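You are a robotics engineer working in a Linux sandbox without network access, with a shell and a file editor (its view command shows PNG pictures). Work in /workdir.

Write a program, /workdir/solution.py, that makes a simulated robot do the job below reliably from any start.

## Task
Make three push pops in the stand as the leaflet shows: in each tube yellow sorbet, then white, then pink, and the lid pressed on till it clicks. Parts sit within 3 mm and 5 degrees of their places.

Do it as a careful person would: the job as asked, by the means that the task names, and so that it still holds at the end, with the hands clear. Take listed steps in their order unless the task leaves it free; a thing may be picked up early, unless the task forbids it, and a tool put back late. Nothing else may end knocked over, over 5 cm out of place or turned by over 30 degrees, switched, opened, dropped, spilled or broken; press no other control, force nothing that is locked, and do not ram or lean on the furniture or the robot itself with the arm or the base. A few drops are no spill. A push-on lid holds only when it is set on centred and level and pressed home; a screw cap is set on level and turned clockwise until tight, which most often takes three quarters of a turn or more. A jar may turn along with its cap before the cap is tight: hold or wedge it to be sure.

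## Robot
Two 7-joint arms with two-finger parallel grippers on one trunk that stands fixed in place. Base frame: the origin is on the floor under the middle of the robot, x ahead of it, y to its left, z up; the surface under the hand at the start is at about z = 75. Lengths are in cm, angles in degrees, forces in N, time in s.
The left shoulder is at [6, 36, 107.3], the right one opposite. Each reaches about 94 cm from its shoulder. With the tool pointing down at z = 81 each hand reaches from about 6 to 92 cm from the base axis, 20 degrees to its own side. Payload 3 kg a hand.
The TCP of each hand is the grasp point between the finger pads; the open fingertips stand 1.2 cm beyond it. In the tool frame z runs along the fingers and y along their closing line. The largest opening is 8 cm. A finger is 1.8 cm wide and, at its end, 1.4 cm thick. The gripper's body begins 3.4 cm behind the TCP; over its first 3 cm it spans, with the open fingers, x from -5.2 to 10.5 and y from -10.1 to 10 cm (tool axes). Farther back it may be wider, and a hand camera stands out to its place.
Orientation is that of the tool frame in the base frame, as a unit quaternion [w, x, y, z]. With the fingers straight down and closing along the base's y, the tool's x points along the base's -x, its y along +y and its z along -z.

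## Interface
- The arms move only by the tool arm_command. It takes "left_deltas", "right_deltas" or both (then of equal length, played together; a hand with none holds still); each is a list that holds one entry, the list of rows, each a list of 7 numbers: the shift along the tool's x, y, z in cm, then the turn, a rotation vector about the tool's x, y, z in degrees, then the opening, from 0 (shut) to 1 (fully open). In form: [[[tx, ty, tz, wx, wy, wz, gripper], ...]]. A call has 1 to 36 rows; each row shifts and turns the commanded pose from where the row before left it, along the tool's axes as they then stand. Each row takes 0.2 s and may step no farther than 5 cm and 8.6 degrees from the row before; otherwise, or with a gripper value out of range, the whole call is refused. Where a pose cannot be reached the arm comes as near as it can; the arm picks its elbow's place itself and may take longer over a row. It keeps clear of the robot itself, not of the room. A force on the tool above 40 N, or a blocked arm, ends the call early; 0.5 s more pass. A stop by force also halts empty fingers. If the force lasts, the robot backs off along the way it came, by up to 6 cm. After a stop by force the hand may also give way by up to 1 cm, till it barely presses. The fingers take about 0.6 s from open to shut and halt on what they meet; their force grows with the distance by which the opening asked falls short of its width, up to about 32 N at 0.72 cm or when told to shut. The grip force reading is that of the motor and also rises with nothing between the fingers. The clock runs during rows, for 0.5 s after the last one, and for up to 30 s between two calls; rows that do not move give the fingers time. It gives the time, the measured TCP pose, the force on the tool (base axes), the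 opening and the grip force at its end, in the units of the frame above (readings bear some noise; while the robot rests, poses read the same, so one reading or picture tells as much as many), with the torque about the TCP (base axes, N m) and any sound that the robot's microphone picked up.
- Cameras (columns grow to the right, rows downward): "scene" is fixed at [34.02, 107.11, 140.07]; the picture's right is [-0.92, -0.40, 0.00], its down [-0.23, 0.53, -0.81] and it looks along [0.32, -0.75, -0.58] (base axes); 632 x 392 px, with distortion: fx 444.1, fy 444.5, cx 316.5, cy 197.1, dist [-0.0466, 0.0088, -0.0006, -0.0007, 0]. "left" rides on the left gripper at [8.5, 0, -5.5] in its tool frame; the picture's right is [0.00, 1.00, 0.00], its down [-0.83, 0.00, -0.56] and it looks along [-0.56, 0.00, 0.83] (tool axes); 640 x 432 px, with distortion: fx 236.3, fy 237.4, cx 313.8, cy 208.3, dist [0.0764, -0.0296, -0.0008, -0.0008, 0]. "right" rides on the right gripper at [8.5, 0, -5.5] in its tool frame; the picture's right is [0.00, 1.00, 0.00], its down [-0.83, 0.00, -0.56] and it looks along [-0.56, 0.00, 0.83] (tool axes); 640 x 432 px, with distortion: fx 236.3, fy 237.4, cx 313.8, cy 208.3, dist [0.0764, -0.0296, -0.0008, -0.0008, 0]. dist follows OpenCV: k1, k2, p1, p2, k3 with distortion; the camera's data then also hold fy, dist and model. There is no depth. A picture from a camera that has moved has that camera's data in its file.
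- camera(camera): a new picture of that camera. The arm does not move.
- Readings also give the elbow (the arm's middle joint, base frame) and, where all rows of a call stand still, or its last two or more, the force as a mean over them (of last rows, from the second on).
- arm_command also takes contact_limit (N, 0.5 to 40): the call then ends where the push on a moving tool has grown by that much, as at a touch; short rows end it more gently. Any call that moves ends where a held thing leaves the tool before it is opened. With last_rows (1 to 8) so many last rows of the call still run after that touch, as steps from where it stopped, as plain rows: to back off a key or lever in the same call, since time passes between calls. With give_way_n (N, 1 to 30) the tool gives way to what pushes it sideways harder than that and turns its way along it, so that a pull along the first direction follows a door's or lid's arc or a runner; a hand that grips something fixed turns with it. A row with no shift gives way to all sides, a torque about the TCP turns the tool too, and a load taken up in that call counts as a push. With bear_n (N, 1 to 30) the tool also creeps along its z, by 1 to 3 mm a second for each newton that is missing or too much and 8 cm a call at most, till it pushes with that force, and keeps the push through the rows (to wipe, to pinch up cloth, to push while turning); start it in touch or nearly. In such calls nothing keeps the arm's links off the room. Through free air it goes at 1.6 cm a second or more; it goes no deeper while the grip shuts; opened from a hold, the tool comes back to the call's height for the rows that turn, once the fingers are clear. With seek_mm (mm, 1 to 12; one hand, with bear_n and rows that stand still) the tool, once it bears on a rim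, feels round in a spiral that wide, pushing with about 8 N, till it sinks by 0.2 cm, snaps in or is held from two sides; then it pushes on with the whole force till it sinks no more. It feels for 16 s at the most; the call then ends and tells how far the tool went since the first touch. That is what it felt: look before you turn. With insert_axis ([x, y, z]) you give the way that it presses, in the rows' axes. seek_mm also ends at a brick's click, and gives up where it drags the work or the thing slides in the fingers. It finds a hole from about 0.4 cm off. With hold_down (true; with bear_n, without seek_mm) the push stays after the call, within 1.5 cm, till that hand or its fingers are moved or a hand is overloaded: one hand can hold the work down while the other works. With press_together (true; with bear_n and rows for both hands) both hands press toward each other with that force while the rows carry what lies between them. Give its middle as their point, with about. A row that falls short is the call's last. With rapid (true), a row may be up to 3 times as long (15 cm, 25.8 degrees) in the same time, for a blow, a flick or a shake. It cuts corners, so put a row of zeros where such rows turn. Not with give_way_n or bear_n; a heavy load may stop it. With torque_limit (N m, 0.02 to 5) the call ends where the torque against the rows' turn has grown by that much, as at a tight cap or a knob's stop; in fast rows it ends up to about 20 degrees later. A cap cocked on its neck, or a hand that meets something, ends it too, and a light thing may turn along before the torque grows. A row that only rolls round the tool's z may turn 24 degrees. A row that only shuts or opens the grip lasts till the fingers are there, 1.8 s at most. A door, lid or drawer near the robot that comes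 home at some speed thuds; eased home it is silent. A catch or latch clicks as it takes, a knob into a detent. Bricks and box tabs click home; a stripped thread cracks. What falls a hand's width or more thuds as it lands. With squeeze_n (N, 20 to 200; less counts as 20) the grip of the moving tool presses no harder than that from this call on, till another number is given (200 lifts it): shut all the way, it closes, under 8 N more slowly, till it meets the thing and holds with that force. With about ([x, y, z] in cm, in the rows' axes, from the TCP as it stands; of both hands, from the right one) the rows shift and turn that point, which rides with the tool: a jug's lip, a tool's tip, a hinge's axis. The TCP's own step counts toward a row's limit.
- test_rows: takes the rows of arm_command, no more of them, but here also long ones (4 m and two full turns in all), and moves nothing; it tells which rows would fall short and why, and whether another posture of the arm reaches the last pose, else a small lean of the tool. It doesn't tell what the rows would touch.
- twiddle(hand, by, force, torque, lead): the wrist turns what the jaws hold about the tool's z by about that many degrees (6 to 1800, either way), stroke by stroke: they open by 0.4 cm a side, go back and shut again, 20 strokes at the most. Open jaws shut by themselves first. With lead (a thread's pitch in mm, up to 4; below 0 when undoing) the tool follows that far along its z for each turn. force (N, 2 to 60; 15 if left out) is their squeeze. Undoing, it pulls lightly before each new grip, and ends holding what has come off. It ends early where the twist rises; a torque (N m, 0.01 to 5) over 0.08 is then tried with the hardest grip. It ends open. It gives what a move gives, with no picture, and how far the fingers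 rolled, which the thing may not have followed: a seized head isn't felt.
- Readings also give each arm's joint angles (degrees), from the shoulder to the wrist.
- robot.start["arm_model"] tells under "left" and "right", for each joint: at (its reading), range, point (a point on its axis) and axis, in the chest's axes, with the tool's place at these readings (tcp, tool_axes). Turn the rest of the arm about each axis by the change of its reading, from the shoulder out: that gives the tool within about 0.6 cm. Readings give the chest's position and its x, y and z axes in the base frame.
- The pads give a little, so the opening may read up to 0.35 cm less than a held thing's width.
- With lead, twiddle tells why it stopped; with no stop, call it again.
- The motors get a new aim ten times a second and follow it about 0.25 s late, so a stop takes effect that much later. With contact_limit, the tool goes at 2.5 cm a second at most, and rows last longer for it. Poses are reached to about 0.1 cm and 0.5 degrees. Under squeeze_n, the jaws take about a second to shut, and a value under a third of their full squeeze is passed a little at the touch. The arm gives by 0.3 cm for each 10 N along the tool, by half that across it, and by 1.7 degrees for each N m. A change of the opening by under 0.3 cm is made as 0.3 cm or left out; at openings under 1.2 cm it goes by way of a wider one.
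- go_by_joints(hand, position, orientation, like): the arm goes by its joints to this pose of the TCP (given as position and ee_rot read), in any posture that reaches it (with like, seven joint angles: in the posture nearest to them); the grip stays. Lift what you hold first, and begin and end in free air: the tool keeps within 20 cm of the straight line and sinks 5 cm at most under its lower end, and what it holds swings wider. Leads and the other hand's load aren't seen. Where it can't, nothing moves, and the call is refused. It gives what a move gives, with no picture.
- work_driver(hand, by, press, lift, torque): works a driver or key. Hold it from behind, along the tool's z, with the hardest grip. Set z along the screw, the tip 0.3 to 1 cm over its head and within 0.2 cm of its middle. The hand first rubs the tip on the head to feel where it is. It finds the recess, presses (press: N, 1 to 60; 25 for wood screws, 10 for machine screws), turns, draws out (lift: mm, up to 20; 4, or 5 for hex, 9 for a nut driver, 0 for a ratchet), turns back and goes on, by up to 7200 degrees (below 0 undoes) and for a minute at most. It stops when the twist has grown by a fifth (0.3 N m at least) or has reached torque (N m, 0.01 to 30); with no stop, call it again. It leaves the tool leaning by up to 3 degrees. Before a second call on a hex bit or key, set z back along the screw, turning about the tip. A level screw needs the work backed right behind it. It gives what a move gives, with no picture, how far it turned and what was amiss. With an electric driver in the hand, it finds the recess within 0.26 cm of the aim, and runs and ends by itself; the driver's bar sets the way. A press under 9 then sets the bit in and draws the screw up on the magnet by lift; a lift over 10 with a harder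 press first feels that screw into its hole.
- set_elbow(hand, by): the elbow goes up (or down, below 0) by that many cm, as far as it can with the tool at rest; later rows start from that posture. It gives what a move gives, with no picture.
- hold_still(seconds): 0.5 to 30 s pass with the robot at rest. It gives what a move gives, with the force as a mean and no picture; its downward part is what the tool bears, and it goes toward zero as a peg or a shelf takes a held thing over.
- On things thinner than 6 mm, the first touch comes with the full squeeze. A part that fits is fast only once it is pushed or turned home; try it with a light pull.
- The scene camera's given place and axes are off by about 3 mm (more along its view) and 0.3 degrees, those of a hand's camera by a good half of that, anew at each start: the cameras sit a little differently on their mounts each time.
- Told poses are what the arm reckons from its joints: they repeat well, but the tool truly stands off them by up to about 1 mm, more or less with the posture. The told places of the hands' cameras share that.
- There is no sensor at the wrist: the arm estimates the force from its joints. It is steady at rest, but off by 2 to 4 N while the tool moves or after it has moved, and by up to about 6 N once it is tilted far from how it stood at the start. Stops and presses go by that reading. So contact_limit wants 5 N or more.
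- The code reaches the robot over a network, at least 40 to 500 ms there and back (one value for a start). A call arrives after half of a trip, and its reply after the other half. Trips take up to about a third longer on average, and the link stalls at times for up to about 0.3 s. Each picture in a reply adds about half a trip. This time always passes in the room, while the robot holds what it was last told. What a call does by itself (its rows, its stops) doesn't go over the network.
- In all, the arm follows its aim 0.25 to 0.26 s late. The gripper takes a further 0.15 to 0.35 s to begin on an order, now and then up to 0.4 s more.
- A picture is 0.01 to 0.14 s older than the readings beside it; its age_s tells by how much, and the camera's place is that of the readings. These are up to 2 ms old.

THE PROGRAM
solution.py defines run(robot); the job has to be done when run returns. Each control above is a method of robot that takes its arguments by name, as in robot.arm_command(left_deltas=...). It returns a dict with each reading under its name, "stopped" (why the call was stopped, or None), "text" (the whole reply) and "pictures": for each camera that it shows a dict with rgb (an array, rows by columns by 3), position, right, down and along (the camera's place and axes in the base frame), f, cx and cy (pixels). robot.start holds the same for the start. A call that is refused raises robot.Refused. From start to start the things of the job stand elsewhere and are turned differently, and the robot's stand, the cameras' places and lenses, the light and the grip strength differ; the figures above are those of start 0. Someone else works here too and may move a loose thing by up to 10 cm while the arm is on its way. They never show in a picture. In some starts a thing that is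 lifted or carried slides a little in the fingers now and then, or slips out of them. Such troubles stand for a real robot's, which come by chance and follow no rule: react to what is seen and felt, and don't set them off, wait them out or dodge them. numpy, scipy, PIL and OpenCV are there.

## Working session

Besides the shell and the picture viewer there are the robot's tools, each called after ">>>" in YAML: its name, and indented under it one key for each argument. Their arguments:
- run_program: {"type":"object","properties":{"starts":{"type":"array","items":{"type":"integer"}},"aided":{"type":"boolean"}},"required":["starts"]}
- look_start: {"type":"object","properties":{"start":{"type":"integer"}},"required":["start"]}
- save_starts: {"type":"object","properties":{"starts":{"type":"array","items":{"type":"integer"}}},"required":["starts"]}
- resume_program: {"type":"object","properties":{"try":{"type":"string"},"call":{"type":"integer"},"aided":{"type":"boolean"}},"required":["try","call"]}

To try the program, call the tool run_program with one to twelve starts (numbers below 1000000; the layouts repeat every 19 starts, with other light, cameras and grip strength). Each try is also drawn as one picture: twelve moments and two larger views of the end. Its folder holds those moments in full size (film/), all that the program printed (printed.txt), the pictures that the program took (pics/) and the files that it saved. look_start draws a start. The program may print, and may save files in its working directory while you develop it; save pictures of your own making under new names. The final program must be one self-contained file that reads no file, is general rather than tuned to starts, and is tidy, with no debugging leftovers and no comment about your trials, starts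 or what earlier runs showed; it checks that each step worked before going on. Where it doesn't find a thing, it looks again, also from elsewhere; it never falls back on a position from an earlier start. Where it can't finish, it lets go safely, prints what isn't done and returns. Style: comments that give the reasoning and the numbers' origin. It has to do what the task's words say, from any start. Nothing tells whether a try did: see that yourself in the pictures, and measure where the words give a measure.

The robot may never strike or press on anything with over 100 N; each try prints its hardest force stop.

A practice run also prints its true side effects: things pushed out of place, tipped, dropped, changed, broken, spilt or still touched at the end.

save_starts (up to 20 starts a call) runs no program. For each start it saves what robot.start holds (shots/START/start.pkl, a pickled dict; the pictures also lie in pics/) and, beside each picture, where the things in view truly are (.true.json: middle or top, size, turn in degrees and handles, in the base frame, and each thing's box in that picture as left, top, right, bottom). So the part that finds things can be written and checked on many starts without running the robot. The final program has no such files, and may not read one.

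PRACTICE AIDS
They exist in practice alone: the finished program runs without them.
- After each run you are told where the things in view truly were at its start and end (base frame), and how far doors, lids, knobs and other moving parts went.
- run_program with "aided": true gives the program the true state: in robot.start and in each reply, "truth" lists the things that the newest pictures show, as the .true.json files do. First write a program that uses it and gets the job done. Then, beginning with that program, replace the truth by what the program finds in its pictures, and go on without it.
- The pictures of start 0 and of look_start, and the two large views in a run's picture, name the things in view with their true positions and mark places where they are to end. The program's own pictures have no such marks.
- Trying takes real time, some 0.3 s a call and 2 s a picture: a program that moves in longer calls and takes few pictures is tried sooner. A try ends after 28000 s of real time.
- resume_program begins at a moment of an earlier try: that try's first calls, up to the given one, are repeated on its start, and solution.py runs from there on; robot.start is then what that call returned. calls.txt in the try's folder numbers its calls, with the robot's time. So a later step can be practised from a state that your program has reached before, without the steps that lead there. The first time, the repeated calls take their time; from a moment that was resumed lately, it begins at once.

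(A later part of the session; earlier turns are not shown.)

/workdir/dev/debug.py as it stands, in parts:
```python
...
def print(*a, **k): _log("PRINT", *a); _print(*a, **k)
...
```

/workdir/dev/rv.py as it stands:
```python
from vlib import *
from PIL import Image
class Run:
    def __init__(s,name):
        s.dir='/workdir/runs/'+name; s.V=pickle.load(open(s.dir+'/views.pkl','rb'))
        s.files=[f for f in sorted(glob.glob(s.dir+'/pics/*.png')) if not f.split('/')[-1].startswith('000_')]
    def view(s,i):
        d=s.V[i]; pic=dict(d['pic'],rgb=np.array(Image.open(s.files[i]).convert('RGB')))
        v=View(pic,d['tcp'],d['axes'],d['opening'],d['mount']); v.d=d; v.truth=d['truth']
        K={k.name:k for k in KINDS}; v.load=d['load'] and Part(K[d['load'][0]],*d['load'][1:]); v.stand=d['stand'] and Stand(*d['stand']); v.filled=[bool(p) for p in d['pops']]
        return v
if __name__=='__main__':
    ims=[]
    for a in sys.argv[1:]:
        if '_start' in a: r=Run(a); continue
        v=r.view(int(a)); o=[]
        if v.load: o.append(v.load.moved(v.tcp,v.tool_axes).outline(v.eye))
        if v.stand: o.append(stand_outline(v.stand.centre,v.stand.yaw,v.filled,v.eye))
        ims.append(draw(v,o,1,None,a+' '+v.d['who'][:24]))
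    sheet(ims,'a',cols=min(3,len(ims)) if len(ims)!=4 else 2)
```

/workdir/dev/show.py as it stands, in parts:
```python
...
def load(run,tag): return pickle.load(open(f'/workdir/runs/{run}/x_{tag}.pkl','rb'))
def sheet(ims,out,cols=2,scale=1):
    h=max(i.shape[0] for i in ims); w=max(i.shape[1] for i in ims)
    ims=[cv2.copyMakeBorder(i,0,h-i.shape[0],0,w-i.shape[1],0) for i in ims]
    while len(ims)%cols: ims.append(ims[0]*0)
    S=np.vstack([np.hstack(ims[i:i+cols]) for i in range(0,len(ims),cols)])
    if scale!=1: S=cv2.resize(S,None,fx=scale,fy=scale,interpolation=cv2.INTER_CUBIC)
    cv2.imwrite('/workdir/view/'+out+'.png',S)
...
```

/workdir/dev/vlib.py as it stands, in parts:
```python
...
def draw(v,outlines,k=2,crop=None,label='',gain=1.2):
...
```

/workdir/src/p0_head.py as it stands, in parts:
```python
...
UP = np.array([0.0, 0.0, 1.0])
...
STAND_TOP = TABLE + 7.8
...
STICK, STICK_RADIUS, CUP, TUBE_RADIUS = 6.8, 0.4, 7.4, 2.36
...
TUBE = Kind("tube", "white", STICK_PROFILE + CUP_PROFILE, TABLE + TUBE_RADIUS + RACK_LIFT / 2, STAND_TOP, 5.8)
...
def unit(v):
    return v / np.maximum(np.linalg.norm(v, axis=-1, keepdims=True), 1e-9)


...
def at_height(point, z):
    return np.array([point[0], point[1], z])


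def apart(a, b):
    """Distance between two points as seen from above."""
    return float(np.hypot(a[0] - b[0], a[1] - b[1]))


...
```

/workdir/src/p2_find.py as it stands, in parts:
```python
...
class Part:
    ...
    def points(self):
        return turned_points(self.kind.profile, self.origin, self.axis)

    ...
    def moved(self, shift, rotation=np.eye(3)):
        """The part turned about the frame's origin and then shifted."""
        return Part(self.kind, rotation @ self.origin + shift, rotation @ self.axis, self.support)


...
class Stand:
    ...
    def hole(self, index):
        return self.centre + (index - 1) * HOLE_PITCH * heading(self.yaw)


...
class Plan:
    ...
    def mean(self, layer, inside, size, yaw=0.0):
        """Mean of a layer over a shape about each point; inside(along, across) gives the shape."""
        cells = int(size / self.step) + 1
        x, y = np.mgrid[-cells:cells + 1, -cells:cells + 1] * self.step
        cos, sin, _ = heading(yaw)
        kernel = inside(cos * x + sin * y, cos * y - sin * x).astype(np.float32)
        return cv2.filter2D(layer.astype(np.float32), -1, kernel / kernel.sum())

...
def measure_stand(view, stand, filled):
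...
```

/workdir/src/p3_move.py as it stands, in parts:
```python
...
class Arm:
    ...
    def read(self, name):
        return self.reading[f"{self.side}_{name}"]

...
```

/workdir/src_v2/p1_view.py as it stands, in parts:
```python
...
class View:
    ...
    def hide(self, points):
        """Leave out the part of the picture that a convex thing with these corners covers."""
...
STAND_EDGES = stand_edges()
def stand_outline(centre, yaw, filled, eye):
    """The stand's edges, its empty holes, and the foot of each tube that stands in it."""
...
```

>>> run_program:
  starts: [0,2,8]
  aided: true

```text
start 0: the program ran to its end; ended at 1327 s after 944 calls; force stops 0; side effects: none; picture: runs/021_start0/film.png
truly, at the start (base frame, cm): push pop stand middle [58.9, 37.0, 78.9], turned 53.0 degrees; push pop tube middle [72.1, 70.2, 78.0], turned -90.0 degrees; passion fruit sorbet round middle [59.9, 10.7, 76.5], turned -67.0 degrees; coconut sorbet round middle [66.3, 13.4, 76.5], turned -67.0 degrees; raspberry sorbet round middle [72.8, 16.1, 76.5], turned -67.0 degrees; push pop tube middle [72.1, 63.0, 78.0], turned -90.0 degrees; passion fruit sorbet round middle [62.6, 4.3, 76.5], turned -67.0 degrees; coconut sorbet round middle [69.0, 7.0, 76.5], turned -67.0 degrees; raspberry sorbet round middle [75.5, 9.7, 76.5], turned -67.0 degrees; push pop tube middle [72.1, 55.8, 78.0], turned -90.0 degrees; passion fruit sorbet round middle [65.2, -2.2, 76.5], turned -67.0 degrees; coconut sorbet round middle [71.7, 0.5, 76.5], turned -67.0 degrees; raspberry sorbet round middle [78.2, 3.2, 76.5], turned -67.0 degrees; push pop lid middle [85.2, 61.9, 75.7], turned -67.0 degrees; push pop lid middle [50.0, 58.2, 75.7], turned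 122.0 degrees; push pop lid middle [77.2, 41.9, 75.7], turned 82.0 degrees
truly, at the end (base frame, cm): push pop stand middle [58.8, 37.0, 78.9], turned 53.0 degrees; push pop tube middle [63.3, 42.9, 83.1], turned -147.0 degrees; passion fruit sorbet round middle [54.3, 30.8, 84.4], turned -75.0 degrees; coconut sorbet round middle [54.4, 30.8, 86.5], turned -87.0 degrees; raspberry sorbet round middle [54.3, 31.0, 88.7], turned -90.0 degrees; push pop tube middle [58.8, 36.9, 83.1], turned -132.0 degrees; passion fruit sorbet round middle [58.8, 37.0, 84.4], turned -63.0 degrees; coconut sorbet round middle [58.7, 36.9, 86.5], turned -73.0 degrees; raspberry sorbet round middle [58.7, 37.0, 88.7], turned -92.0 degrees; push pop tube middle [54.3, 30.9, 83.1], turned -131.0 degrees; passion fruit sorbet round middle [63.2, 42.9, 84.4], turned -78.0 degrees; coconut sorbet round middle [63.3, 43.1, 86.5], turned -84.0 degrees; raspberry sorbet round middle [45.8, 67.7, 76.1], turned -12.0 degrees; push pop lid middle [85.2, 61.9, 75.7], turned -67.0 degrees; push pop lid middle [50.0, 58.2, 75.7], turned 122.0 degrees; push pop lid middle [77.2, 41.9, 75.7], turned 82.0 degrees
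tube for place 3: the stand is not where it was
tube for place 3: the stand is not where it was
tube for place 3: the stand is not where it was
yellow sorbet for place 2: the stand is not where it was
yellow sorbet for place 2: the stand is not where it was
yellow sorbet for place 2: the stand is not where it was
yellow sorbet for place 3: the stand is not where it was
white sorbet for place 3: the stand is not where it was
white sorbet for place 3: the stand is not where it was
white sorbet for place 3: the stand is not where it was
white sorbet for place 3: the stand is not where it was
white sorbet for place 3: the stand is not where it was
pink sorbet for place 3: the round did not go into the mouth
pink sorbet for place 3: the round did not go into the mouth
pink sorbet for place 3: the left arm has no clear way
pink sorbet for place 3: the round did not go into the mouth
pink sorbet for place 3: the left arm has no clear way
pink sorbet for place 3: the left arm has no clear way
pink sorbet for place 3: the left arm has no clear way
Not done: the pink sorbet could not be put in place 3
cpu 284 pics 282

start 2: the program ran to its end; ended at 628 s after 541 calls; force stops 0; side effects: none; picture: runs/021_start2/film.png
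truly, at the start (base frame, cm): push pop stand middle [55.5, 35.7, 78.9], turned 0.0 degrees; push pop tube middle [67.7, 63.2, 78.0], turned -108.0 degrees; passion fruit sorbet round middle [53.5, 3.6, 76.5], turned -66.0 degrees; coconut sorbet round middle [59.9, 6.5, 76.5], turned -66.0 degrees; raspberry sorbet round middle [66.3, 9.4, 76.5], turned -66.0 degrees; push pop tube middle [65.4, 56.3, 78.0], turned -108.0 degrees; passion fruit sorbet round middle [56.3, -2.8, 76.5], turned -66.0 degrees; coconut sorbet round middle [62.7, 0.1, 76.5], turned -66.0 degrees; raspberry sorbet round middle [69.1, 3.0, 76.5], turned -66.0 degrees; push pop tube middle [63.2, 49.5, 78.0], turned -108.0 degrees; passion fruit sorbet round middle [59.2, -9.1, 76.5], turned -66.0 degrees; coconut sorbet round middle [65.6, -6.3, 76.5], turned -66.0 degrees; raspberry sorbet round middle [72.0, -3.4, 76.5], turned -66.0 degrees; push pop lid middle [72.6, 32.3, 75.7], turned 42.0 degrees; push pop lid middle [80.4, 45.9, 75.7], turned -100.0 degrees; push pop lid middle [79.4, 21.5, 75.7], turned -51.0 degrees
truly, at the end (base frame, cm): push pop stand middle [55.5, 35.6, 78.9], turned 0.0 degrees; push pop tube middle [62.9, 35.6, 83.1], turned 176.0 degrees; passion fruit sorbet round middle [48.1, 35.6, 84.4], turned -124.0 degrees; coconut sorbet round middle [47.8, 35.7, 86.5], turned -122.0 degrees; raspberry sorbet round middle [48.1, 35.6, 88.7], turned -126.0 degrees; push pop tube middle [47.9, 35.6, 83.1], turned -169.0 degrees; passion fruit sorbet round middle [55.4, 35.5, 84.4], turned -109.0 degrees; coconut sorbet round middle [55.4, 35.8, 86.5], turned -127.0 degrees; raspberry sorbet round middle [55.5, 35.8, 88.7], turned -124.0 degrees; push pop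 tube middle [55.4, 35.6, 83.1], turned -170.0 degrees; passion fruit sorbet round middle [62.8, 35.5, 84.4], turned -111.0 degrees; coconut sorbet round middle [62.8, 35.7, 86.5], turned -126.0 degrees; raspberry sorbet round middle [62.9, 35.5, 88.7], turned -125.0 degrees; push pop lid middle [47.9, 35.6, 89.8], turned 17.0 degrees; push pop lid middle [62.9, 35.6, 89.8], turned -160.0 degrees; push pop lid middle [55.4, 35.6, 89.8], turned -81.0 degrees
tube for place 1: the stick missed its hole
tube for place 3: the tube is not where it was
white sorbet for place 2: the left arm stopped: stopped in row 8 (left hand): the held thing left the tool; the commanded pose is now the measured one
lid for place 1: the lid is not where it was
cpu 95 pics 147

start 8: the program ran to its end; ended at 943 s after 669 calls; force stops 0; side effects: none; picture: runs/021_start8/film.png
truly, at the start (base frame, cm): push pop stand middle [55.4, 26.0, 78.9], turned -87.0 degrees; push pop tube middle [61.5, 63.4, 78.0], turned -82.0 degrees; passion fruit sorbet round middle [55.1, 5.6, 76.5], turned -115.0 degrees; coconut sorbet round middle [61.4, 2.6, 76.5], turned -115.0 degrees; raspberry sorbet round middle [67.7, -0.4, 76.5], turned -115.0 degrees; push pop tube middle [62.4, 56.2, 78.0], turned -82.0 degrees; passion fruit sorbet round middle [52.1, -0.7, 76.5], turned -115.0 degrees; coconut sorbet round middle [58.4, -3.7, 76.5], turned -115.0 degrees; raspberry sorbet round middle [64.7, -6.7, 76.5], turned -115.0 degrees; push pop tube middle [63.4, 49.1, 78.0], turned -82.0 degrees; passion fruit sorbet round middle [49.1, -7.0, 76.5], turned -115.0 degrees; coconut sorbet round middle [55.4, -10.0, 76.5], turned -115.0 degrees; raspberry sorbet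 round middle [61.8, -13.0, 76.5], turned -115.0 degrees; push pop lid middle [68.7, 28.1, 75.7], turned 99.0 degrees; push pop lid middle [73.0, 37.1, 75.7], turned -84.0 degrees; push pop lid middle [87.2, -4.4, 75.7], turned 118.0 degrees
truly, at the end (base frame, cm): push pop stand middle [55.4, 26.0, 78.9], turned -87.0 degrees; push pop tube middle [55.7, 18.6, 83.1], turned -62.0 degrees; passion fruit sorbet round middle [55.0, 33.5, 84.4], turned -171.0 degrees; coconut sorbet round middle [55.0, 33.6, 86.5], turned -83.0 degrees; raspberry sorbet round middle [55.1, 33.4, 88.7], turned -83.0 degrees; push pop tube middle [55.4, 26.0, 83.1], turned -48.0 degrees; passion fruit sorbet round middle [55.5, 25.9, 84.4], turned -70.0 degrees; coconut sorbet round middle [55.3, 26.1, 86.5], turned -85.0 degrees; raspberry sorbet round middle [55.3, 26.1, 88.7], turned -84.0 degrees; push pop tube middle [55.0, 33.5, 83.1], turned -46.0 degrees; passion fruit sorbet round middle [55.6, 18.5, 84.4], turned -62.0 degrees; coconut sorbet round middle [55.6, 18.5, 86.5], turned -65.0 degrees; raspberry sorbet round middle [55.9, 18.5, 88.7], turned -67.0 degrees; push pop lid middle [55.0, 33.5, 89.8], turned 101.0 degrees; push pop lid middle [55.4, 26.0, 89.8], turned -52.0 degrees; push pop lid middle [87.2, -4.4, 75.7], turned 118.0 degrees
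tube for place 1: the stick missed its hole
yellow sorbet for place 3: the yellow sorbet is not where it was
lid for place 3: the lid is not where it was
lid for place 3: the lid is not where it was
lid for place 3: the lid is not where it was
lid for place 3: the lid is not where it was
lid for place 3: the lid is not where it was
lid for place 3: the lid is not where it was
lid for place 3: the lid is not where it was
Not done: the lid could not be put in place 3
cpu 139 pics 188
```

```bash
cd /workdir && cat > dev/lg.py <<'E'
"""lg.py RUN [n before] [pattern]: the log lines before each PRINT"""
import sys,re
L=open('/workdir/runs/%s/log.txt'%sys.argv[1]).read().split('\n'); n=int(sys.argv[2]) if len(sys.argv)>2 else 4; pat=sys.argv[3] if len(sys.argv)>3 else 'PRINT'; mx=int(sys.argv[4]) if len(sys.argv)>4 else 99
def short(l):
    l=re.sub(r' j( -?\d+){7}','',l); l=l.replace('array','').replace('stopped in row','row'); l=re.sub(r'(<\w+)<\w+ ',r'\1 ',l); return re.sub(r'(?<=\S) +',' ',l.replace('[ ','['))[:150]
for i,l in enumerate(L):
    if re.search(pat,l) and 'cpu' not in l and mx>0:
        mx-=1; print(*[short(x) for x in L[max(i-n,0):i+1]],sep='\n'); n and print()
E
python3 dev/lg.py 021_start0 3 "PRINT.*stand is not" | grep -E "LOOK|stand \[" | head -30; python3 dev/lg.py 021_start0 9 "PRINT.*mouth" 1
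```

```text
 189.9 LOOK 30 sight_load<sight_stand [63.51 43.09 104.15] yaw -51 lean 10
 189.9 stand [58.95 36.58] 52.2 s 0.40 ('err', ([0.15, -0.42]))
 220.7 LOOK 38 sight_load<sight_stand [63.51 43.01 104.12] yaw -52 lean 10
 220.7 stand [59.08 36.74] 52.1 s 0.58 ('err', ([0.28, -0.26]))
 334.1 LOOK 58 sight_load<sight_stand [63.51 42.89 104.09] yaw -52 lean 10
 334.1 stand [59.09 36.75] 52.1 s 0.56 ('err', ([0.29, -0.25]))
 425.8 LOOK 79 sight_load<sight_stand [58.65 36.88 95.77] yaw -37 lean 0
 425.8 stand [59.02 36.9 ] 53.4 s 0.54 ('err', ([0.22, -0.1 ]))
 460.3 LOOK 87 sight_load<sight_stand [58.84 36.92 95.77] yaw -37 lean 0
 460.3 stand [59.01 36.89] 53.4 s 0.53 ('err', ([0.21, -0.11]))
 555.5 LOOK 105 sight_load<sight_stand [58.15 37.26 96.19] yaw -37 lean -2
 555.5 stand [58.99 36.91] 53.3 s 0.55 ('err', ([0.19, -0.09]))
 626.0 LOOK 120 sight_load<sight_stand [63.64 42.84 96.03] yaw -38 lean 0
 626.0 stand [59.07 36.72] 52.3 s 0.59 ('err', ([0.27, -0.28]))
 745.3 LOOK 149 sight_load<sight_stand [63.78 42.71 96.02] yaw -37 lean 0
 745.3 stand [59.02 36.8 ] 53.9 s 0.57 ('err', ([0.22, -0.2 ]))
 780.9 LOOK 158 sight_load<sight_stand [63.55 42.68 93.51] yaw -37 lean 0
 780.9 stand [58.96 36.8 ] 53.9 s 0.54 ('err', ([0.16, -0.2 ]))
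 868.8 LOOK 176 sight_load<sight_stand [63.12 42.93 96.33] yaw -37 lean -0
 868.8 stand [58.97 36.83] 54.1 s 0.53 ('err', ([0.17, -0.17]))
 900.5 LOOK 184 sight_load<sight_stand [63.11 43.05 96.29] yaw -37 lean 0
 900.5 stand [58.95 36.8 ] 54.0 s 0.54 ('err', ([0.15, -0.2 ]))
 993.7 LOOK 202 sight_load<sight_stand [63.07 43.16 96.01] yaw -37 lean 0
 993.7 stand [59. 36.8] 54.1 s 0.57 ('err', ([0.2, -0.2]))
1121.3 held pink sorbet [-0.03 0.05 2.48] ax 6.3 d [-0.06 0.08 -0.01] s 0.93 err [0.32 -0.2 -0.23] tilt 4
1121.3 stand [58.88 36.88] 52.6 s 0.79 ('err', ([0.08, -0.12]))
1123.0 LOOK 232 sight_load<sight_stand [63.09 43.01 93.2 ] yaw -37 lean 6
1123.0 held pink sorbet [0.04 -0. 2.5 ] ax 6.5 d [0.07 -0.05 0.02] s 0.94 err [0.28 -0.23 -0.22] tilt 4
1123.0 stand [58.86 36.93] 52.6 s 0.78 ('err', ([0.06, -0.07]))
1124.5 play go<come_to_mouth 1 [63.15, 43.05, 92.99] F [-0.6, -0.9, -1.0] w 3.96 1.2 
1126.5 play feel<put_round 5 [63.18, 43.03, 91.59] F [0.0, 0.7, 0.5] w 3.96 0.9 
1126.5 LOOK 233 sight_load<put_round [63.18 43.03 91.59] yaw -37 lean 6
1126.5 held pink sorbet [0.32 0.03 2.46] ax 31.1 d [0.28 0.03 -0.04] s 0.92 err [0.32 -0.18 -0.11] tilt 29
1126.5 PRINT pink sorbet for place 3: the round did not go into the mouth
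```

```bash
cd /workdir/dev && cat > i3.py <<'E'
from rv import *
def tstand(v):
    t=[t for t in v.truth if 'stand' in t['name']]
    return t and Stand(at_height(t[0]['centre'],STAND_TOP),v.stand.yaw+(t[0]['yaw']-v.stand.yaw+90)%180-90)
if __name__=='__main__':
    ims=[]
    for a in sys.argv[1:]:
        if '_start' in a: r=Run(a); continue
        v=r.view(int(a)); s=tstand(v) or v.stand
        if v.load: v.hide(v.load.moved(v.tcp,v.tool_axes).points())
        ims.append(draw(v,[stand_outline(s.centre,s.yaw,v.filled,v.eye)],1.5,None,a,gain=1))
    sheet(ims,'a',cols=2)
E
python3 i3.py 021_start0 30 79 149 233
```

```text
(no output)
```

View /workdir/view/a.png

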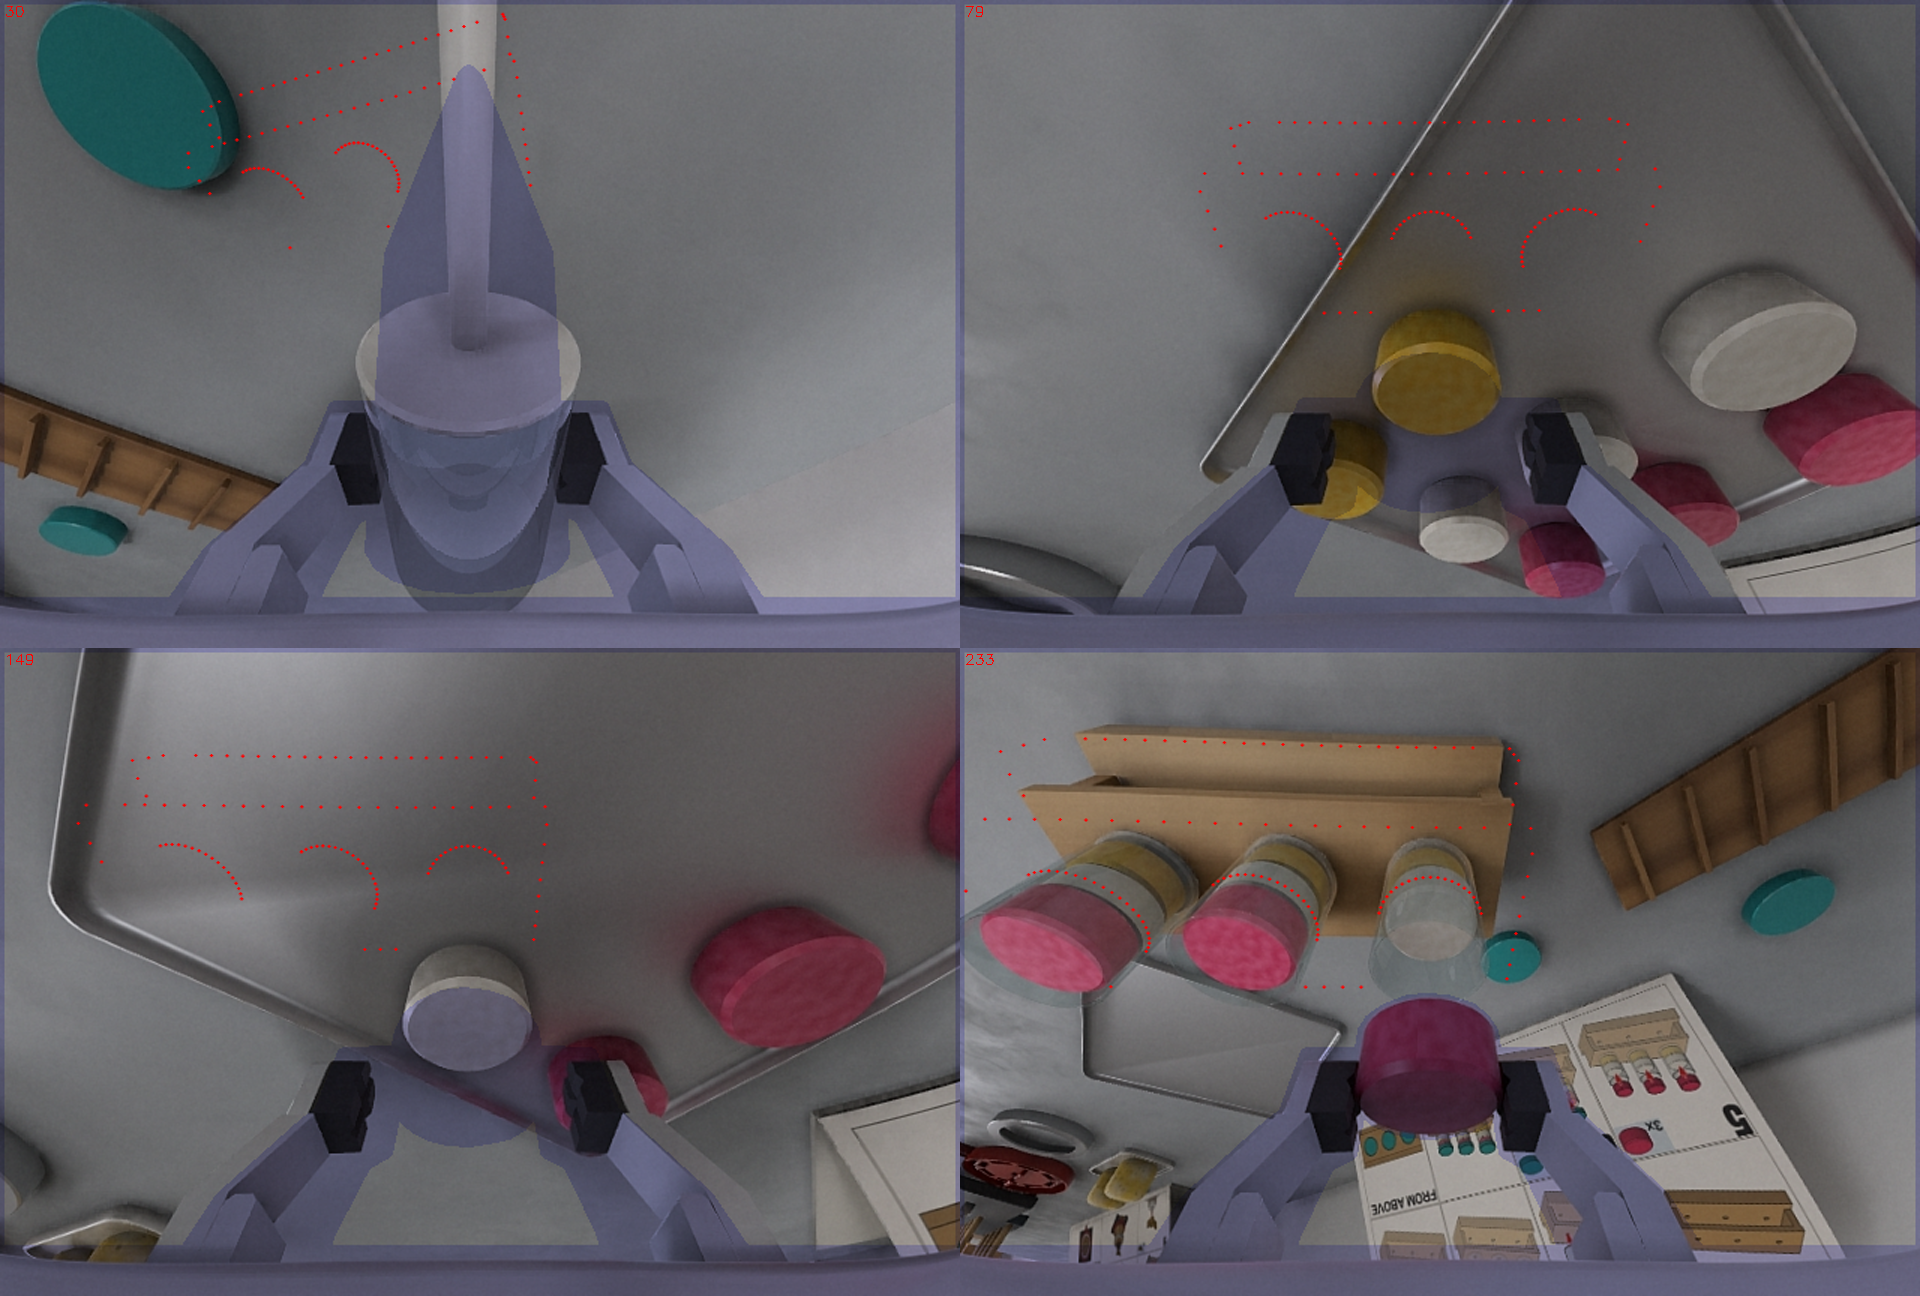

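```bash
cd /workdir && ls runs/021_start0/pics/*.png | wc -l; ls runs/021_start0/pics/*.png | sed 's/.*\///' | sed -n '1,8p;97,106p;280,290p' | tr '\n' ' '; python3 -c "
import pickle; V=pickle.load(open('runs/021_start0/views.pkl','rb')); print(len(V), V[3]['pic'].keys())"; cat runs/021_start0/pics/$(ls runs/021_start0/pics | grep json | sed -n 8p) | head -c 600
```

```text
285
000_left.png 000_right.png 000_scene.png 006_left.png 009_left.png 013_left.png 016_left.png 020_left.png 362_left.png 365_left.png 369_left.png 370_left.png 379_left.png 383_left.png 386_left.png 389_left.png 392_left.png 395_left.png 980_left.png 983_left.png 986_left.png 989_left.png 994_left.png 999_left.png 282 dict_keys(['position', 'right', 'down', 'along', 'f', 'cx', 'cy', 'fy', 'dist', 'model', 'age_s'])
{"position": [40.53, 1.94, 112.81], "right": [0.0017, 1.0, 0.0013], "down": [0.9109, -0.002, 0.4128], "along": [0.4128, 0.0005, -0.9109], "f": 236.3, "cx": 313.8, "cy": 208.3, "fy": 237.4, "dist": [0.0764, -0.0296, -0.0008, -0.0008, 0], "model": "radial", "age_s": 0.026}
```

```bash
cd /workdir/dev && sed -i "s|sorted(glob.glob(s.dir+'/pics/\*.png'))|sorted(glob.glob(s.dir+'/pics/*.png'),key=lambda f:int(f.split('/')[-1].split('_')[0]))|" rv.py && python3 i3.py 021_start0 30 79 149 233
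```

```text
(no output)
```

View /workdir/view/a.png

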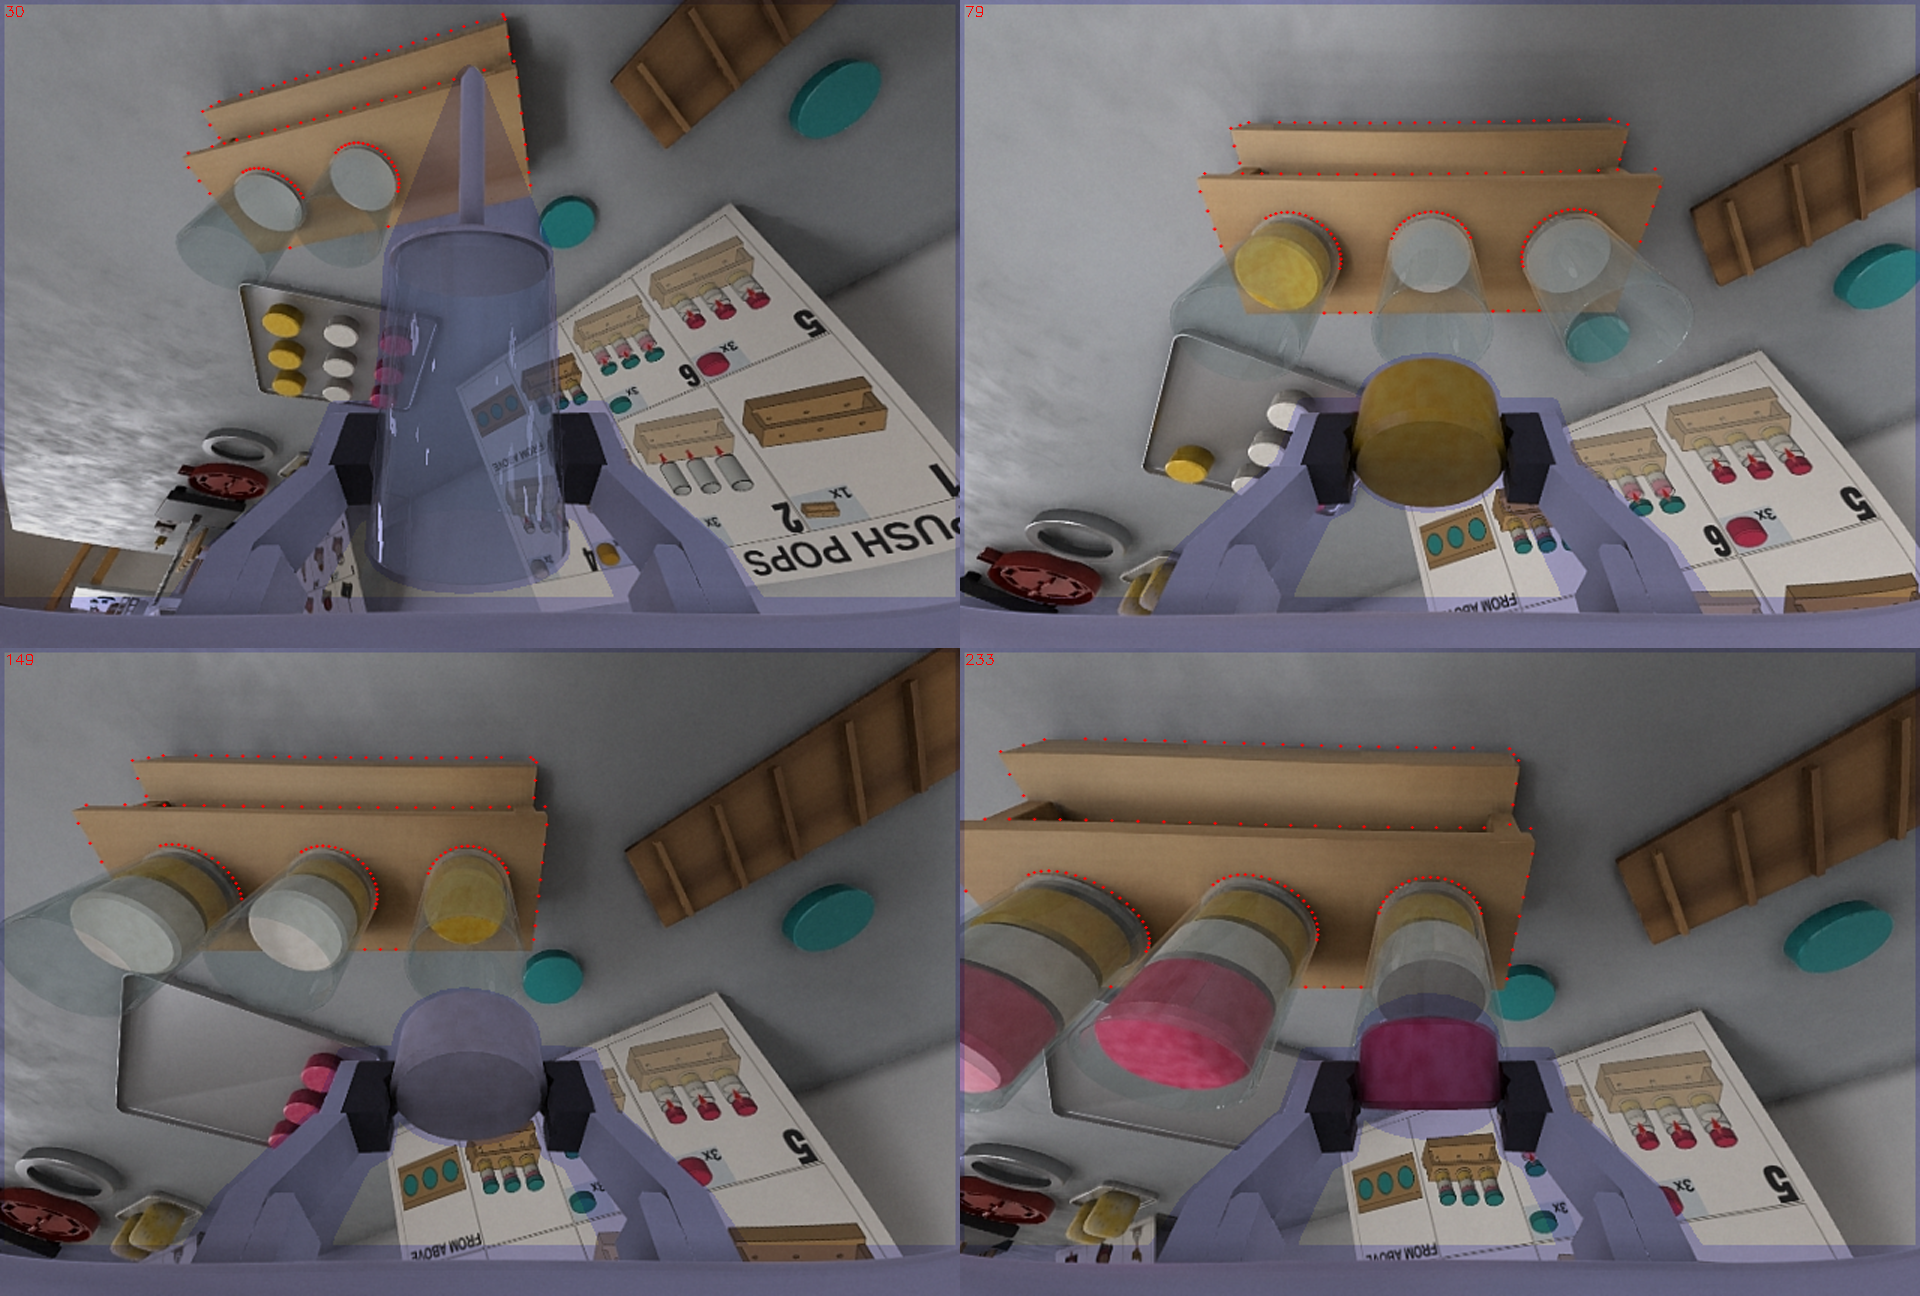

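```bash
cd /workdir && for r in 021_start0 021_start2 021_start8; do echo == $r; grep "SURVEY" runs/$r/log.txt | head -1 | sed 's/.*mount/mount/'; python3 - $r <<'E'
import sys,re
L=open('/workdir/runs/%s/log.txt'%sys.argv[1]).read().split('\n'); out=[]
for l in L:
    if '=== ADD' in l and 'sorbet' in l: out.append('\n'+l.split()[3][:4]+l.split()[-1])
    m=re.search(r'close_on.* w ([34]\.\d+) ([\d.]+)',l)
    if m and float(m[2])<15: out.append('%s/%s'%(m[1],m[2]))
    m=re.search(r'held \w+ sorbet \[(.*?)\] ax (\S+) .* s (\S+) err \[(.*?)\] tilt (\d+)',l)
    if m: 
        e=[float(v) for v in m[4].split()]; out.append('(z%s a%.0f/%s e%.2f)'%(m[1].split()[2],float(m[2]),m[5],(e[0]**2+e[1]**2)**.5))
print(*[o for o in out],sep=' ')
E
done 2>&1 | cut -c1-330
```

```text
== 021_start0
mount [ 0.04 -0.   -0.19  0.04 -0.09 -0.05]

yell0 4.14/0.5 3.99/4.9 (z2.06 a-0/0 e0.11) (z2.07 a-0/0 e0.11) (z2.07 a-1/0 e0.14) (z2.21 a-4/1 e0.30) 
yell1 4.14/1.3 (z2.04 a0/0 e0.02) (z2.06 a0/0 e0.09) (z2.09 a0/10 e0.10) (z2.1 a0/0 e0.07) (z2.08 a0/10 e0.12) 4.14/0.6 4.11/1.8 (z2.45 a-2/0 e0.14) (z2.48 a-2/2 e0.22) (z2.49 a-2/9 e0.14) (z2.49 a-2/1 e0.21) (z2.5 a-2/1 e0.18) (z2.5 a-2/1 e0.15) 
yell2 4.14/0.6 3.99/4.4 (z2.28 a0/0 e0.07) (z2.43 a-3/0 e0.28) (z2.43 a-3/10 e0.23) (z2.43 a-3/4 e0.21) (z2.42 a-3/4 e0.21) (z2.42 a-3/4 e0.28) 
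whit0 4.14/1.5 (z2.24 a0/0 e0.06) (z2.24 a0/0 e0.11) (z2.24 a0/0 e0.08) (z2.22 a-0/0 e0.09) 
whit1 4.17/0.4 4.14/2.8 (z2.22 a-0/0 e0.06) (z2.22 a-0/0 e0.09) (z2.21 a-0/0 e0.10) (z2.22 a0/0 e0.08) 
whit2 4.17/0.4 4.14/2.4 (z2.24 a0/0 e0.10) (z2.24 a0/0 e0.01) (z2.59 a-0/9 e0.05) (z2.6 a0/1 e0.03) (z2.6 a-0/1 e0.02) (z2.87 a-0/9 e0.05) 4.17/2.2 (z2.48 a-0/0 e0.09) (z2.47 a-0/0 e0.08) (z2.53 a0/9 e0.08) (z2.53 a0/2 e0.06) (z2.52 a0/9 e0.05) 4.17/0.9 4.17/3.0 (z2.34 a0/0 e0.09) (z2.35 a0/0 e0.06) (z2.38 a0/10 e0.08) (z2.38 a0
pink0 4.17/0.2 4.11/1.0 (z2.18 a0/0 e0.09) (z2.18 a0/0 e0.09) (z2.2 a0/0 e0.11) (z2.2 a-0/0 e0.15) 
pink1 4.14/0.5 3.96/3.1 (z2.35 a-4/0 e0.33) (z2.35 a-4/4 e0.23) (z2.36 a-4/4 e0.19) (z2.37 a-4/4 e0.24) 
pink2 4.17/0.1 4.11/0.9 4.02/0.1 4.02/0.0 4.02/0.2 3.96/1.3 (z2.49 a6/0 e0.38) (z2.48 a6/4 e0.38) (z2.5 a6/4 e0.36) (z2.46 a31/29 e0.37) (z2.46 a31/45 e0.32) (z2.45 a31/4 e0.41) (z2.45 a32/4 e0.39) (z2.01 a57/25 e0.14) (z2.02 a57/67 e0.10) (z2.2 a60/67 e0.31) (z2.22 a59/3 e0.37) (z2.24 a59/3 e0.35) (z2.21 a78/14 e0.46) (z0.51 a6
== 021_start2
mount [-0.02  0.03 -0.35  0.12 -0.06 -0.04]

yell0 4.14/1.0 (z2.27 a0/0 e0.12) (z2.27 a-0/0 e0.06) (z2.28 a-0/0 e0.06) (z2.28 a-0/0 e0.05) 
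yell1 4.1/0.5 4.0/4.8 (z2.24 a-0/0 e0.14) (z2.44 a-6/0 e0.17) (z2.44 a-6/6 e0.20) (z2.44 a-6/5 e0.18) 
yell2 4.1/1.9 (z2.37 a0/0 e0.13) (z2.39 a0/1 e0.11) (z2.38 a-0/0 e0.03) (z2.52 a-3/0 e0.11) 
whit0 4.14/1.1 (z2.22 a-0/0 e0.10) (z2.22 a-0/0 e0.12) (z2.21 a-0/0 e0.13) (z2.2 a-0/0 e0.01) 
whit1 4.14/0.6 4.1/2.6 (z2.19 a-0/0 e0.12) (z2.16 a16/11 e1.51) (z2.7 a-0/15 e0.10) (z2.7 a-0/1 e0.09) (z2.7 a-0/1 e0.04) 
whit2 4.14/1.0 (z2.12 a0/0 e0.11) (z2.11 a0/0 e0.16) (z2.09 a-0/0 e0.05) (z2.1 a0/0 e0.10) 
pink0 4.14/0.1 4.14/0.2 4.07/0.5 3.92/4.3 (z2.36 a-4/0 e0.15) (z2.36 a-4/4 e0.20) (z2.36 a-4/4 e0.22) (z2.35 a-4/4 e0.16) 
pink1 4.14/0.3 4.14/0.0 4.07/0.7 3.92/4.4 (z2.32 a-4/0 e0.17) (z2.3 a-4/4 e0.18) (z2.32 a-4/4 e0.15) (z2.32 a-4/4 e0.14) 
pink2 4.14/0.2 4.07/0.9 3.96/4.6 (z2.09 a0/0 e0.14) (z2.31 a-5/0 e0.19) (z2.3 a-5/5 e0.17) (z2.31 a-5/5 e0.21)
== 021_start8
mount [-0.02  0.14 -0.14  0.1  -0.13 -0.09]

yell0 4.12/1.0 (z2.19 a-0/0 e0.06) (z2.19 a-1/0 e0.04) (z2.18 a-1/0 e0.04) (z2.2 a-1/1 e0.04) 
yell1 4.03/4.0 (z2.22 a-0/0 e0.02) (z2.19 a-1/0 e0.08) (z2.36 a-3/0 e0.15) (z2.35 a-3/3 e0.16) 
yell2 4.03/4.2 (z2.52 a-4/0 e0.18) (z2.5 a-4/4 e0.16) (z2.53 a-3/4 e0.17) (z2.52 a-3/4 e0.13) 
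whit0 (z2.33 a0/0 e0.11) (z2.33 a0/0 e0.04) (z2.34 a0/0 e0.10) (z2.34 a0/0 e0.02) 
whit1 (z2.09 a0/0 e0.05) (z2.08 a0/0 e0.06) (z2.09 a0/0 e0.04) (z2.1 a0/0 e0.04) 
whit2 4.16/2.6 (z2.17 a0/0 e0.04) (z2.18 a0/0 e0.03) (z2.17 a0/0 e0.02) (z2.17 a0/0 e0.08) 
pink0 4.12/0.7 3.99/3.9 (z2.28 a-4/0 e0.23) (z2.3 a-4/4 e0.20) (z2.32 a-4/4 e0.18) (z2.31 a-4/4 e0.19) 
pink1 4.12/0.8 3.99/3.2 (z2.42 a-5/0 e0.25) (z2.45 a-4/5 e0.18) (z2.45 a-4/4 e0.24) (z2.45 a-4/4 e0.17) 
pink2 4.12/1.5 (z2.22 a0/0 e0.01) (z2.22 a0/0 e0.05) (z2.22 a-0/0 e0.06) (z2.23 a-0/0 e0.01)
```

```bash
cd /workdir/dev && cat > i4.py <<'E'
from rv import *
import collections
KEY={"tube":"pop tube","yellow sorbet":"passion","white sorbet":"coconut","pink sorbet":"raspberry","lid":"lid"}
def tstand(v):
    t=[t for t in v.truth if 'stand' in t['name']]
    return t and Stand(at_height(t[0]['centre'],STAND_TOP),v.stand.yaw+(t[0]['yaw']-v.stand.yaw+90)%180-90)
def ttube(v):
    T=[t for t in v.truth if t['name']=='push pop tube' and t['tilt']<10]
    return T and np.array(min(T,key=lambda t:apart(t['centre'],v.tcp))['centre'])
def tload(v):
    T=[t for t in v.truth if KEY[v.load.kind.name] in t['name']]
    return T and min(T,key=lambda t:np.linalg.norm(t['centre']-v.tcp))
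def local(v,e):
    h=unit(np.cross(v.tool_axes[:,1],UP)); return np.array([e@h,e@np.cross(UP,h),e[2]])
def views(names,cond):
    for n in names:
        r=Run(n)
        for i,d in enumerate(r.V):
            if cond(d): v=r.view(i); v.tag='%s:%d'%(n,i); v.run=n; yield v
RUNS=['019_start1','019_start2','021_start0','021_start2','021_start8']
if __name__=='__main__':
    E=collections.defaultdict(list)
    base=stand_outline
    def variant(r,h,keep=True):
        def f(centre,yaw,filled,eye):
            P,T,vis=base(centre,yaw,filled,eye); P=P.copy(); vis=vis.copy(); k=len(STAND_EDGES[0])
            for i,has in enumerate(filled):
                n=48 if has else 20
                if has:
                    c=Stand(centre,yaw).hole(i); P[k:k+n]=c+(P[k:k+n]-c)*r/TUBE_RADIUS+h*UP; vis[k:k+n]&=keep
                k+=n
            return P,T,vis
        return f
    VAR={'base':base,'none':variant(1,0,False),'2.19/.1':variant(2.19,.1),'2.25/0':variant(2.25,0)}
    for v in views(RUNS,lambda d:'sight_stand' in d['who'] and d['load']):
        v.hide(v.load.moved(v.tcp,v.tool_axes).points()); s0=tstand(v)
        if not s0: continue
        i=min(range(3),key=lambda i:apart(s0.hole(i),v.tcp)); tt=s0.hole(i) if v.load.kind is TUBE else ttube(v)
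        for name,f in VAR.items():
            stand_outline=f; globals()['stand_outline']=f
            import vlib; vlib.stand_outline=f
            s=measure_stand(v,v.stand,v.filled)
            E[v.run,name].append([*local(v,s.hole(i)-at_height(tt,STAND_TOP))[:2],s.support])
    for k,e in E.items():
        e=np.array(e); print(k,len(e),'mean',e.mean(0).round(2),'sd',e.std(0).round(2),'max',np.abs(e).max(0)[:2].round(2),'minsup %.2f'%e[:,2].min())
E
python3 i4.py
```

```text
('019_start1', 'base') 4 mean [ 0.02 -0.02  0.84] sd [0.03 0.06 0.02] max [0.06 0.09] minsup 0.82
('019_start1', 'none') 4 mean [ 0.02 -0.01  0.9 ] sd [0.04 0.06 0.01] max [0.07 0.08] minsup 0.89
('019_start1', '2.19/.1') 4 mean [ 0.03 -0.19  0.61] sd [0.04 0.07 0.05] max [0.07 0.31] minsup 0.53
('019_start1', '2.25/0') 4 mean [ 0.02 -0.05  0.64] sd [0.04 0.07 0.02] max [0.07 0.12] minsup 0.62
('019_start2', 'base') 6 mean [-0.06 -0.02  0.69] sd [0.06 0.04 0.03] max [0.15 0.06] minsup 0.64
('019_start2', 'none') 6 mean [-0.06 -0.04  0.82] sd [0.06 0.06 0.02] max [0.16 0.12] minsup 0.80
('019_start2', '2.19/.1') 6 mean [-0.06  0.04  0.6 ] sd [0.05 0.04 0.05] max [0.16 0.11] minsup 0.51
('019_start2', '2.25/0') 6 mean [-0.07  0.01  0.66] sd [0.05 0.06 0.02] max [0.17 0.11] minsup 0.63
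('021_start0', 'base') 38 mean [0.16 0.02 0.66] sd [0.14 0.07 0.11] max [0.53 0.18] minsup 0.40
('021_start0', 'none') 38 mean [0.18 0.04 0.69] sd [0.14 0.07 0.19] max [0.49 0.17] minsup 0.00
('021_start0', '2.19/.1') 38 mean [0.13 0.03 0.61] sd [0.11 0.1  0.08] max [0.4  0.27] minsup 0.49
('021_start0', '2.25/0') 38 mean [0.15 0.05 0.61] sd [0.12 0.08 0.08] max [0.45 0.16] minsup 0.50
('021_start2', 'base') 28 mean [-0.07 -0.08  0.76] sd [0.05 0.07 0.06] max [0.18 0.17] minsup 0.63
('021_start2', 'none') 28 mean [-0.07 -0.07  0.87] sd [0.05 0.06 0.04] max [0.16 0.16] minsup 0.75
('021_start2', '2.19/.1') 28 mean [-0.06 -0.08  0.65] sd [0.05 0.12 0.09] max [0.17 0.41] minsup 0.56
('021_start2', '2.25/0') 28 mean [-0.07 -0.09  0.7 ] sd [0.06 0.11 0.08] max [0.18 0.52] minsup 0.60
('021_start8', 'base') 26 mean [ 0.02 -0.01  0.79] sd [0.05 0.04 0.08] max [0.09 0.12] minsup 0.66
('021_start8', 'none') 26 mean [ 0.03 -0.01  0.9 ] sd [0.05 0.04 0.01] max [0.1 0.1] minsup 0.87
('021_start8', '2.19/.1') 26 mean [ 0.03 -0.03  0.67] sd [0.05 0.14 0.09] max [0.11 0.32] minsup 0.57
('021_start8', '2.25/0') 26 mean [ 0.03 -0.02  0.7 ] sd [0.06 0.07 0.09] max [0.12 0.18] minsup 0.58
```

```bash
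cd /workdir/dev && cat > i5.py <<'E'
from i4 import *
ims=[]; out=[]
for v in views(['021_start0'],lambda d:'sight_stand' in d['who'] and d['load']):
    v.hide(v.load.moved(v.tcp,v.tool_axes).points()); s0=tstand(v)
    i=min(range(3),key=lambda i:apart(s0.hole(i),v.tcp)); tt=s0.hole(i) if v.load.kind is TUBE else ttube(v)
    s=measure_stand(v,v.stand,v.filled); s1=measure_stand(v,s0,v.filled)
    f=lambda s:'%.2f/%.2f'%(local(v,s.hole(i)-at_height(tt,STAND_TOP))[0],s.support)
    out.append('%s:%s|%s|%s'%(v.tag.split(':')[1],f(v.stand)[:-5],f(s),f(s1)))
    if v.tag.split(':')[1] in ('79','158'):
        ims.append(draw(v,[stand_outline(s.centre,s.yaw,v.filled,v.eye)],3,(950,620),v.tag,gain=1.3))
print(*out); sheet(ims,'a',cols=2)
E
python3 i5.py
```

```text
14:0.00|-0.00/0.87|-0.00/0.87 22:0.02|0.20/0.60|0.20/0.60 30:-0.06|0.53/0.40|0.53/0.40 38:0.19|0.51/0.58|0.50/0.57 58:0.21|0.49/0.54|0.51/0.54 66:0.17|0.43/0.71|0.43/0.70 72:-0.05|0.07/0.74|0.07/0.74 73:0.07|0.06/0.74|0.06/0.74 79:0.13|0.23/0.54|0.11/0.75 87:0.10|0.24/0.53|0.21/0.52 105:0.11|0.20/0.55|0.10/0.73 113:0.11|0.11/0.75|0.11/0.75 114:0.11|0.12/0.75|0.12/0.75 120:0.05|0.34/0.59|0.05/0.70 128:0.01|0.35/0.62|0.34/0.61 129:0.35|0.32/0.61|0.06/0.68 135:0.29|0.02/0.76|0.02/0.77 136:0.02|0.06/0.75|0.06/0.75 142:0.06|0.10/0.67|0.09/0.74 143:0.10|0.09/0.74|0.09/0.74 149:0.16|0.14/0.57|0.10/0.56 157:0.13|0.09/0.63|0.09/0.63 158:0.09|0.08/0.54|0.11/0.75 176:0.11|0.06/0.53|0.05/0.56 184:0.11|0.06/0.54|0.11/0.77 202:0.12|0.10/0.57|0.12/0.80 210:0.13|0.12/0.79|0.12/0.78 211:0.12|0.12/0.76|0.12/0.76 217:0.00|0.01/0.84|0.01/0.84 218:0.01|0.03/0.78|0.03/0.78 224:0.09|0.19/0.64|0.17/0.62 225:0.19|0.11/0.68|0.07/0.82 231:0.05|0.07/0.79|0.07/0.79 232:0.07|0.03/0.78|0.03/0.78 241:0.09|0.12/0.72|0.12/0.73 242:0.12|0.09/0.69|0.09/0.69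 258:0.12|-0.04/0.62|-0.12/0.55 259:-0.04|0.11/0.78|0.11/0.78
```

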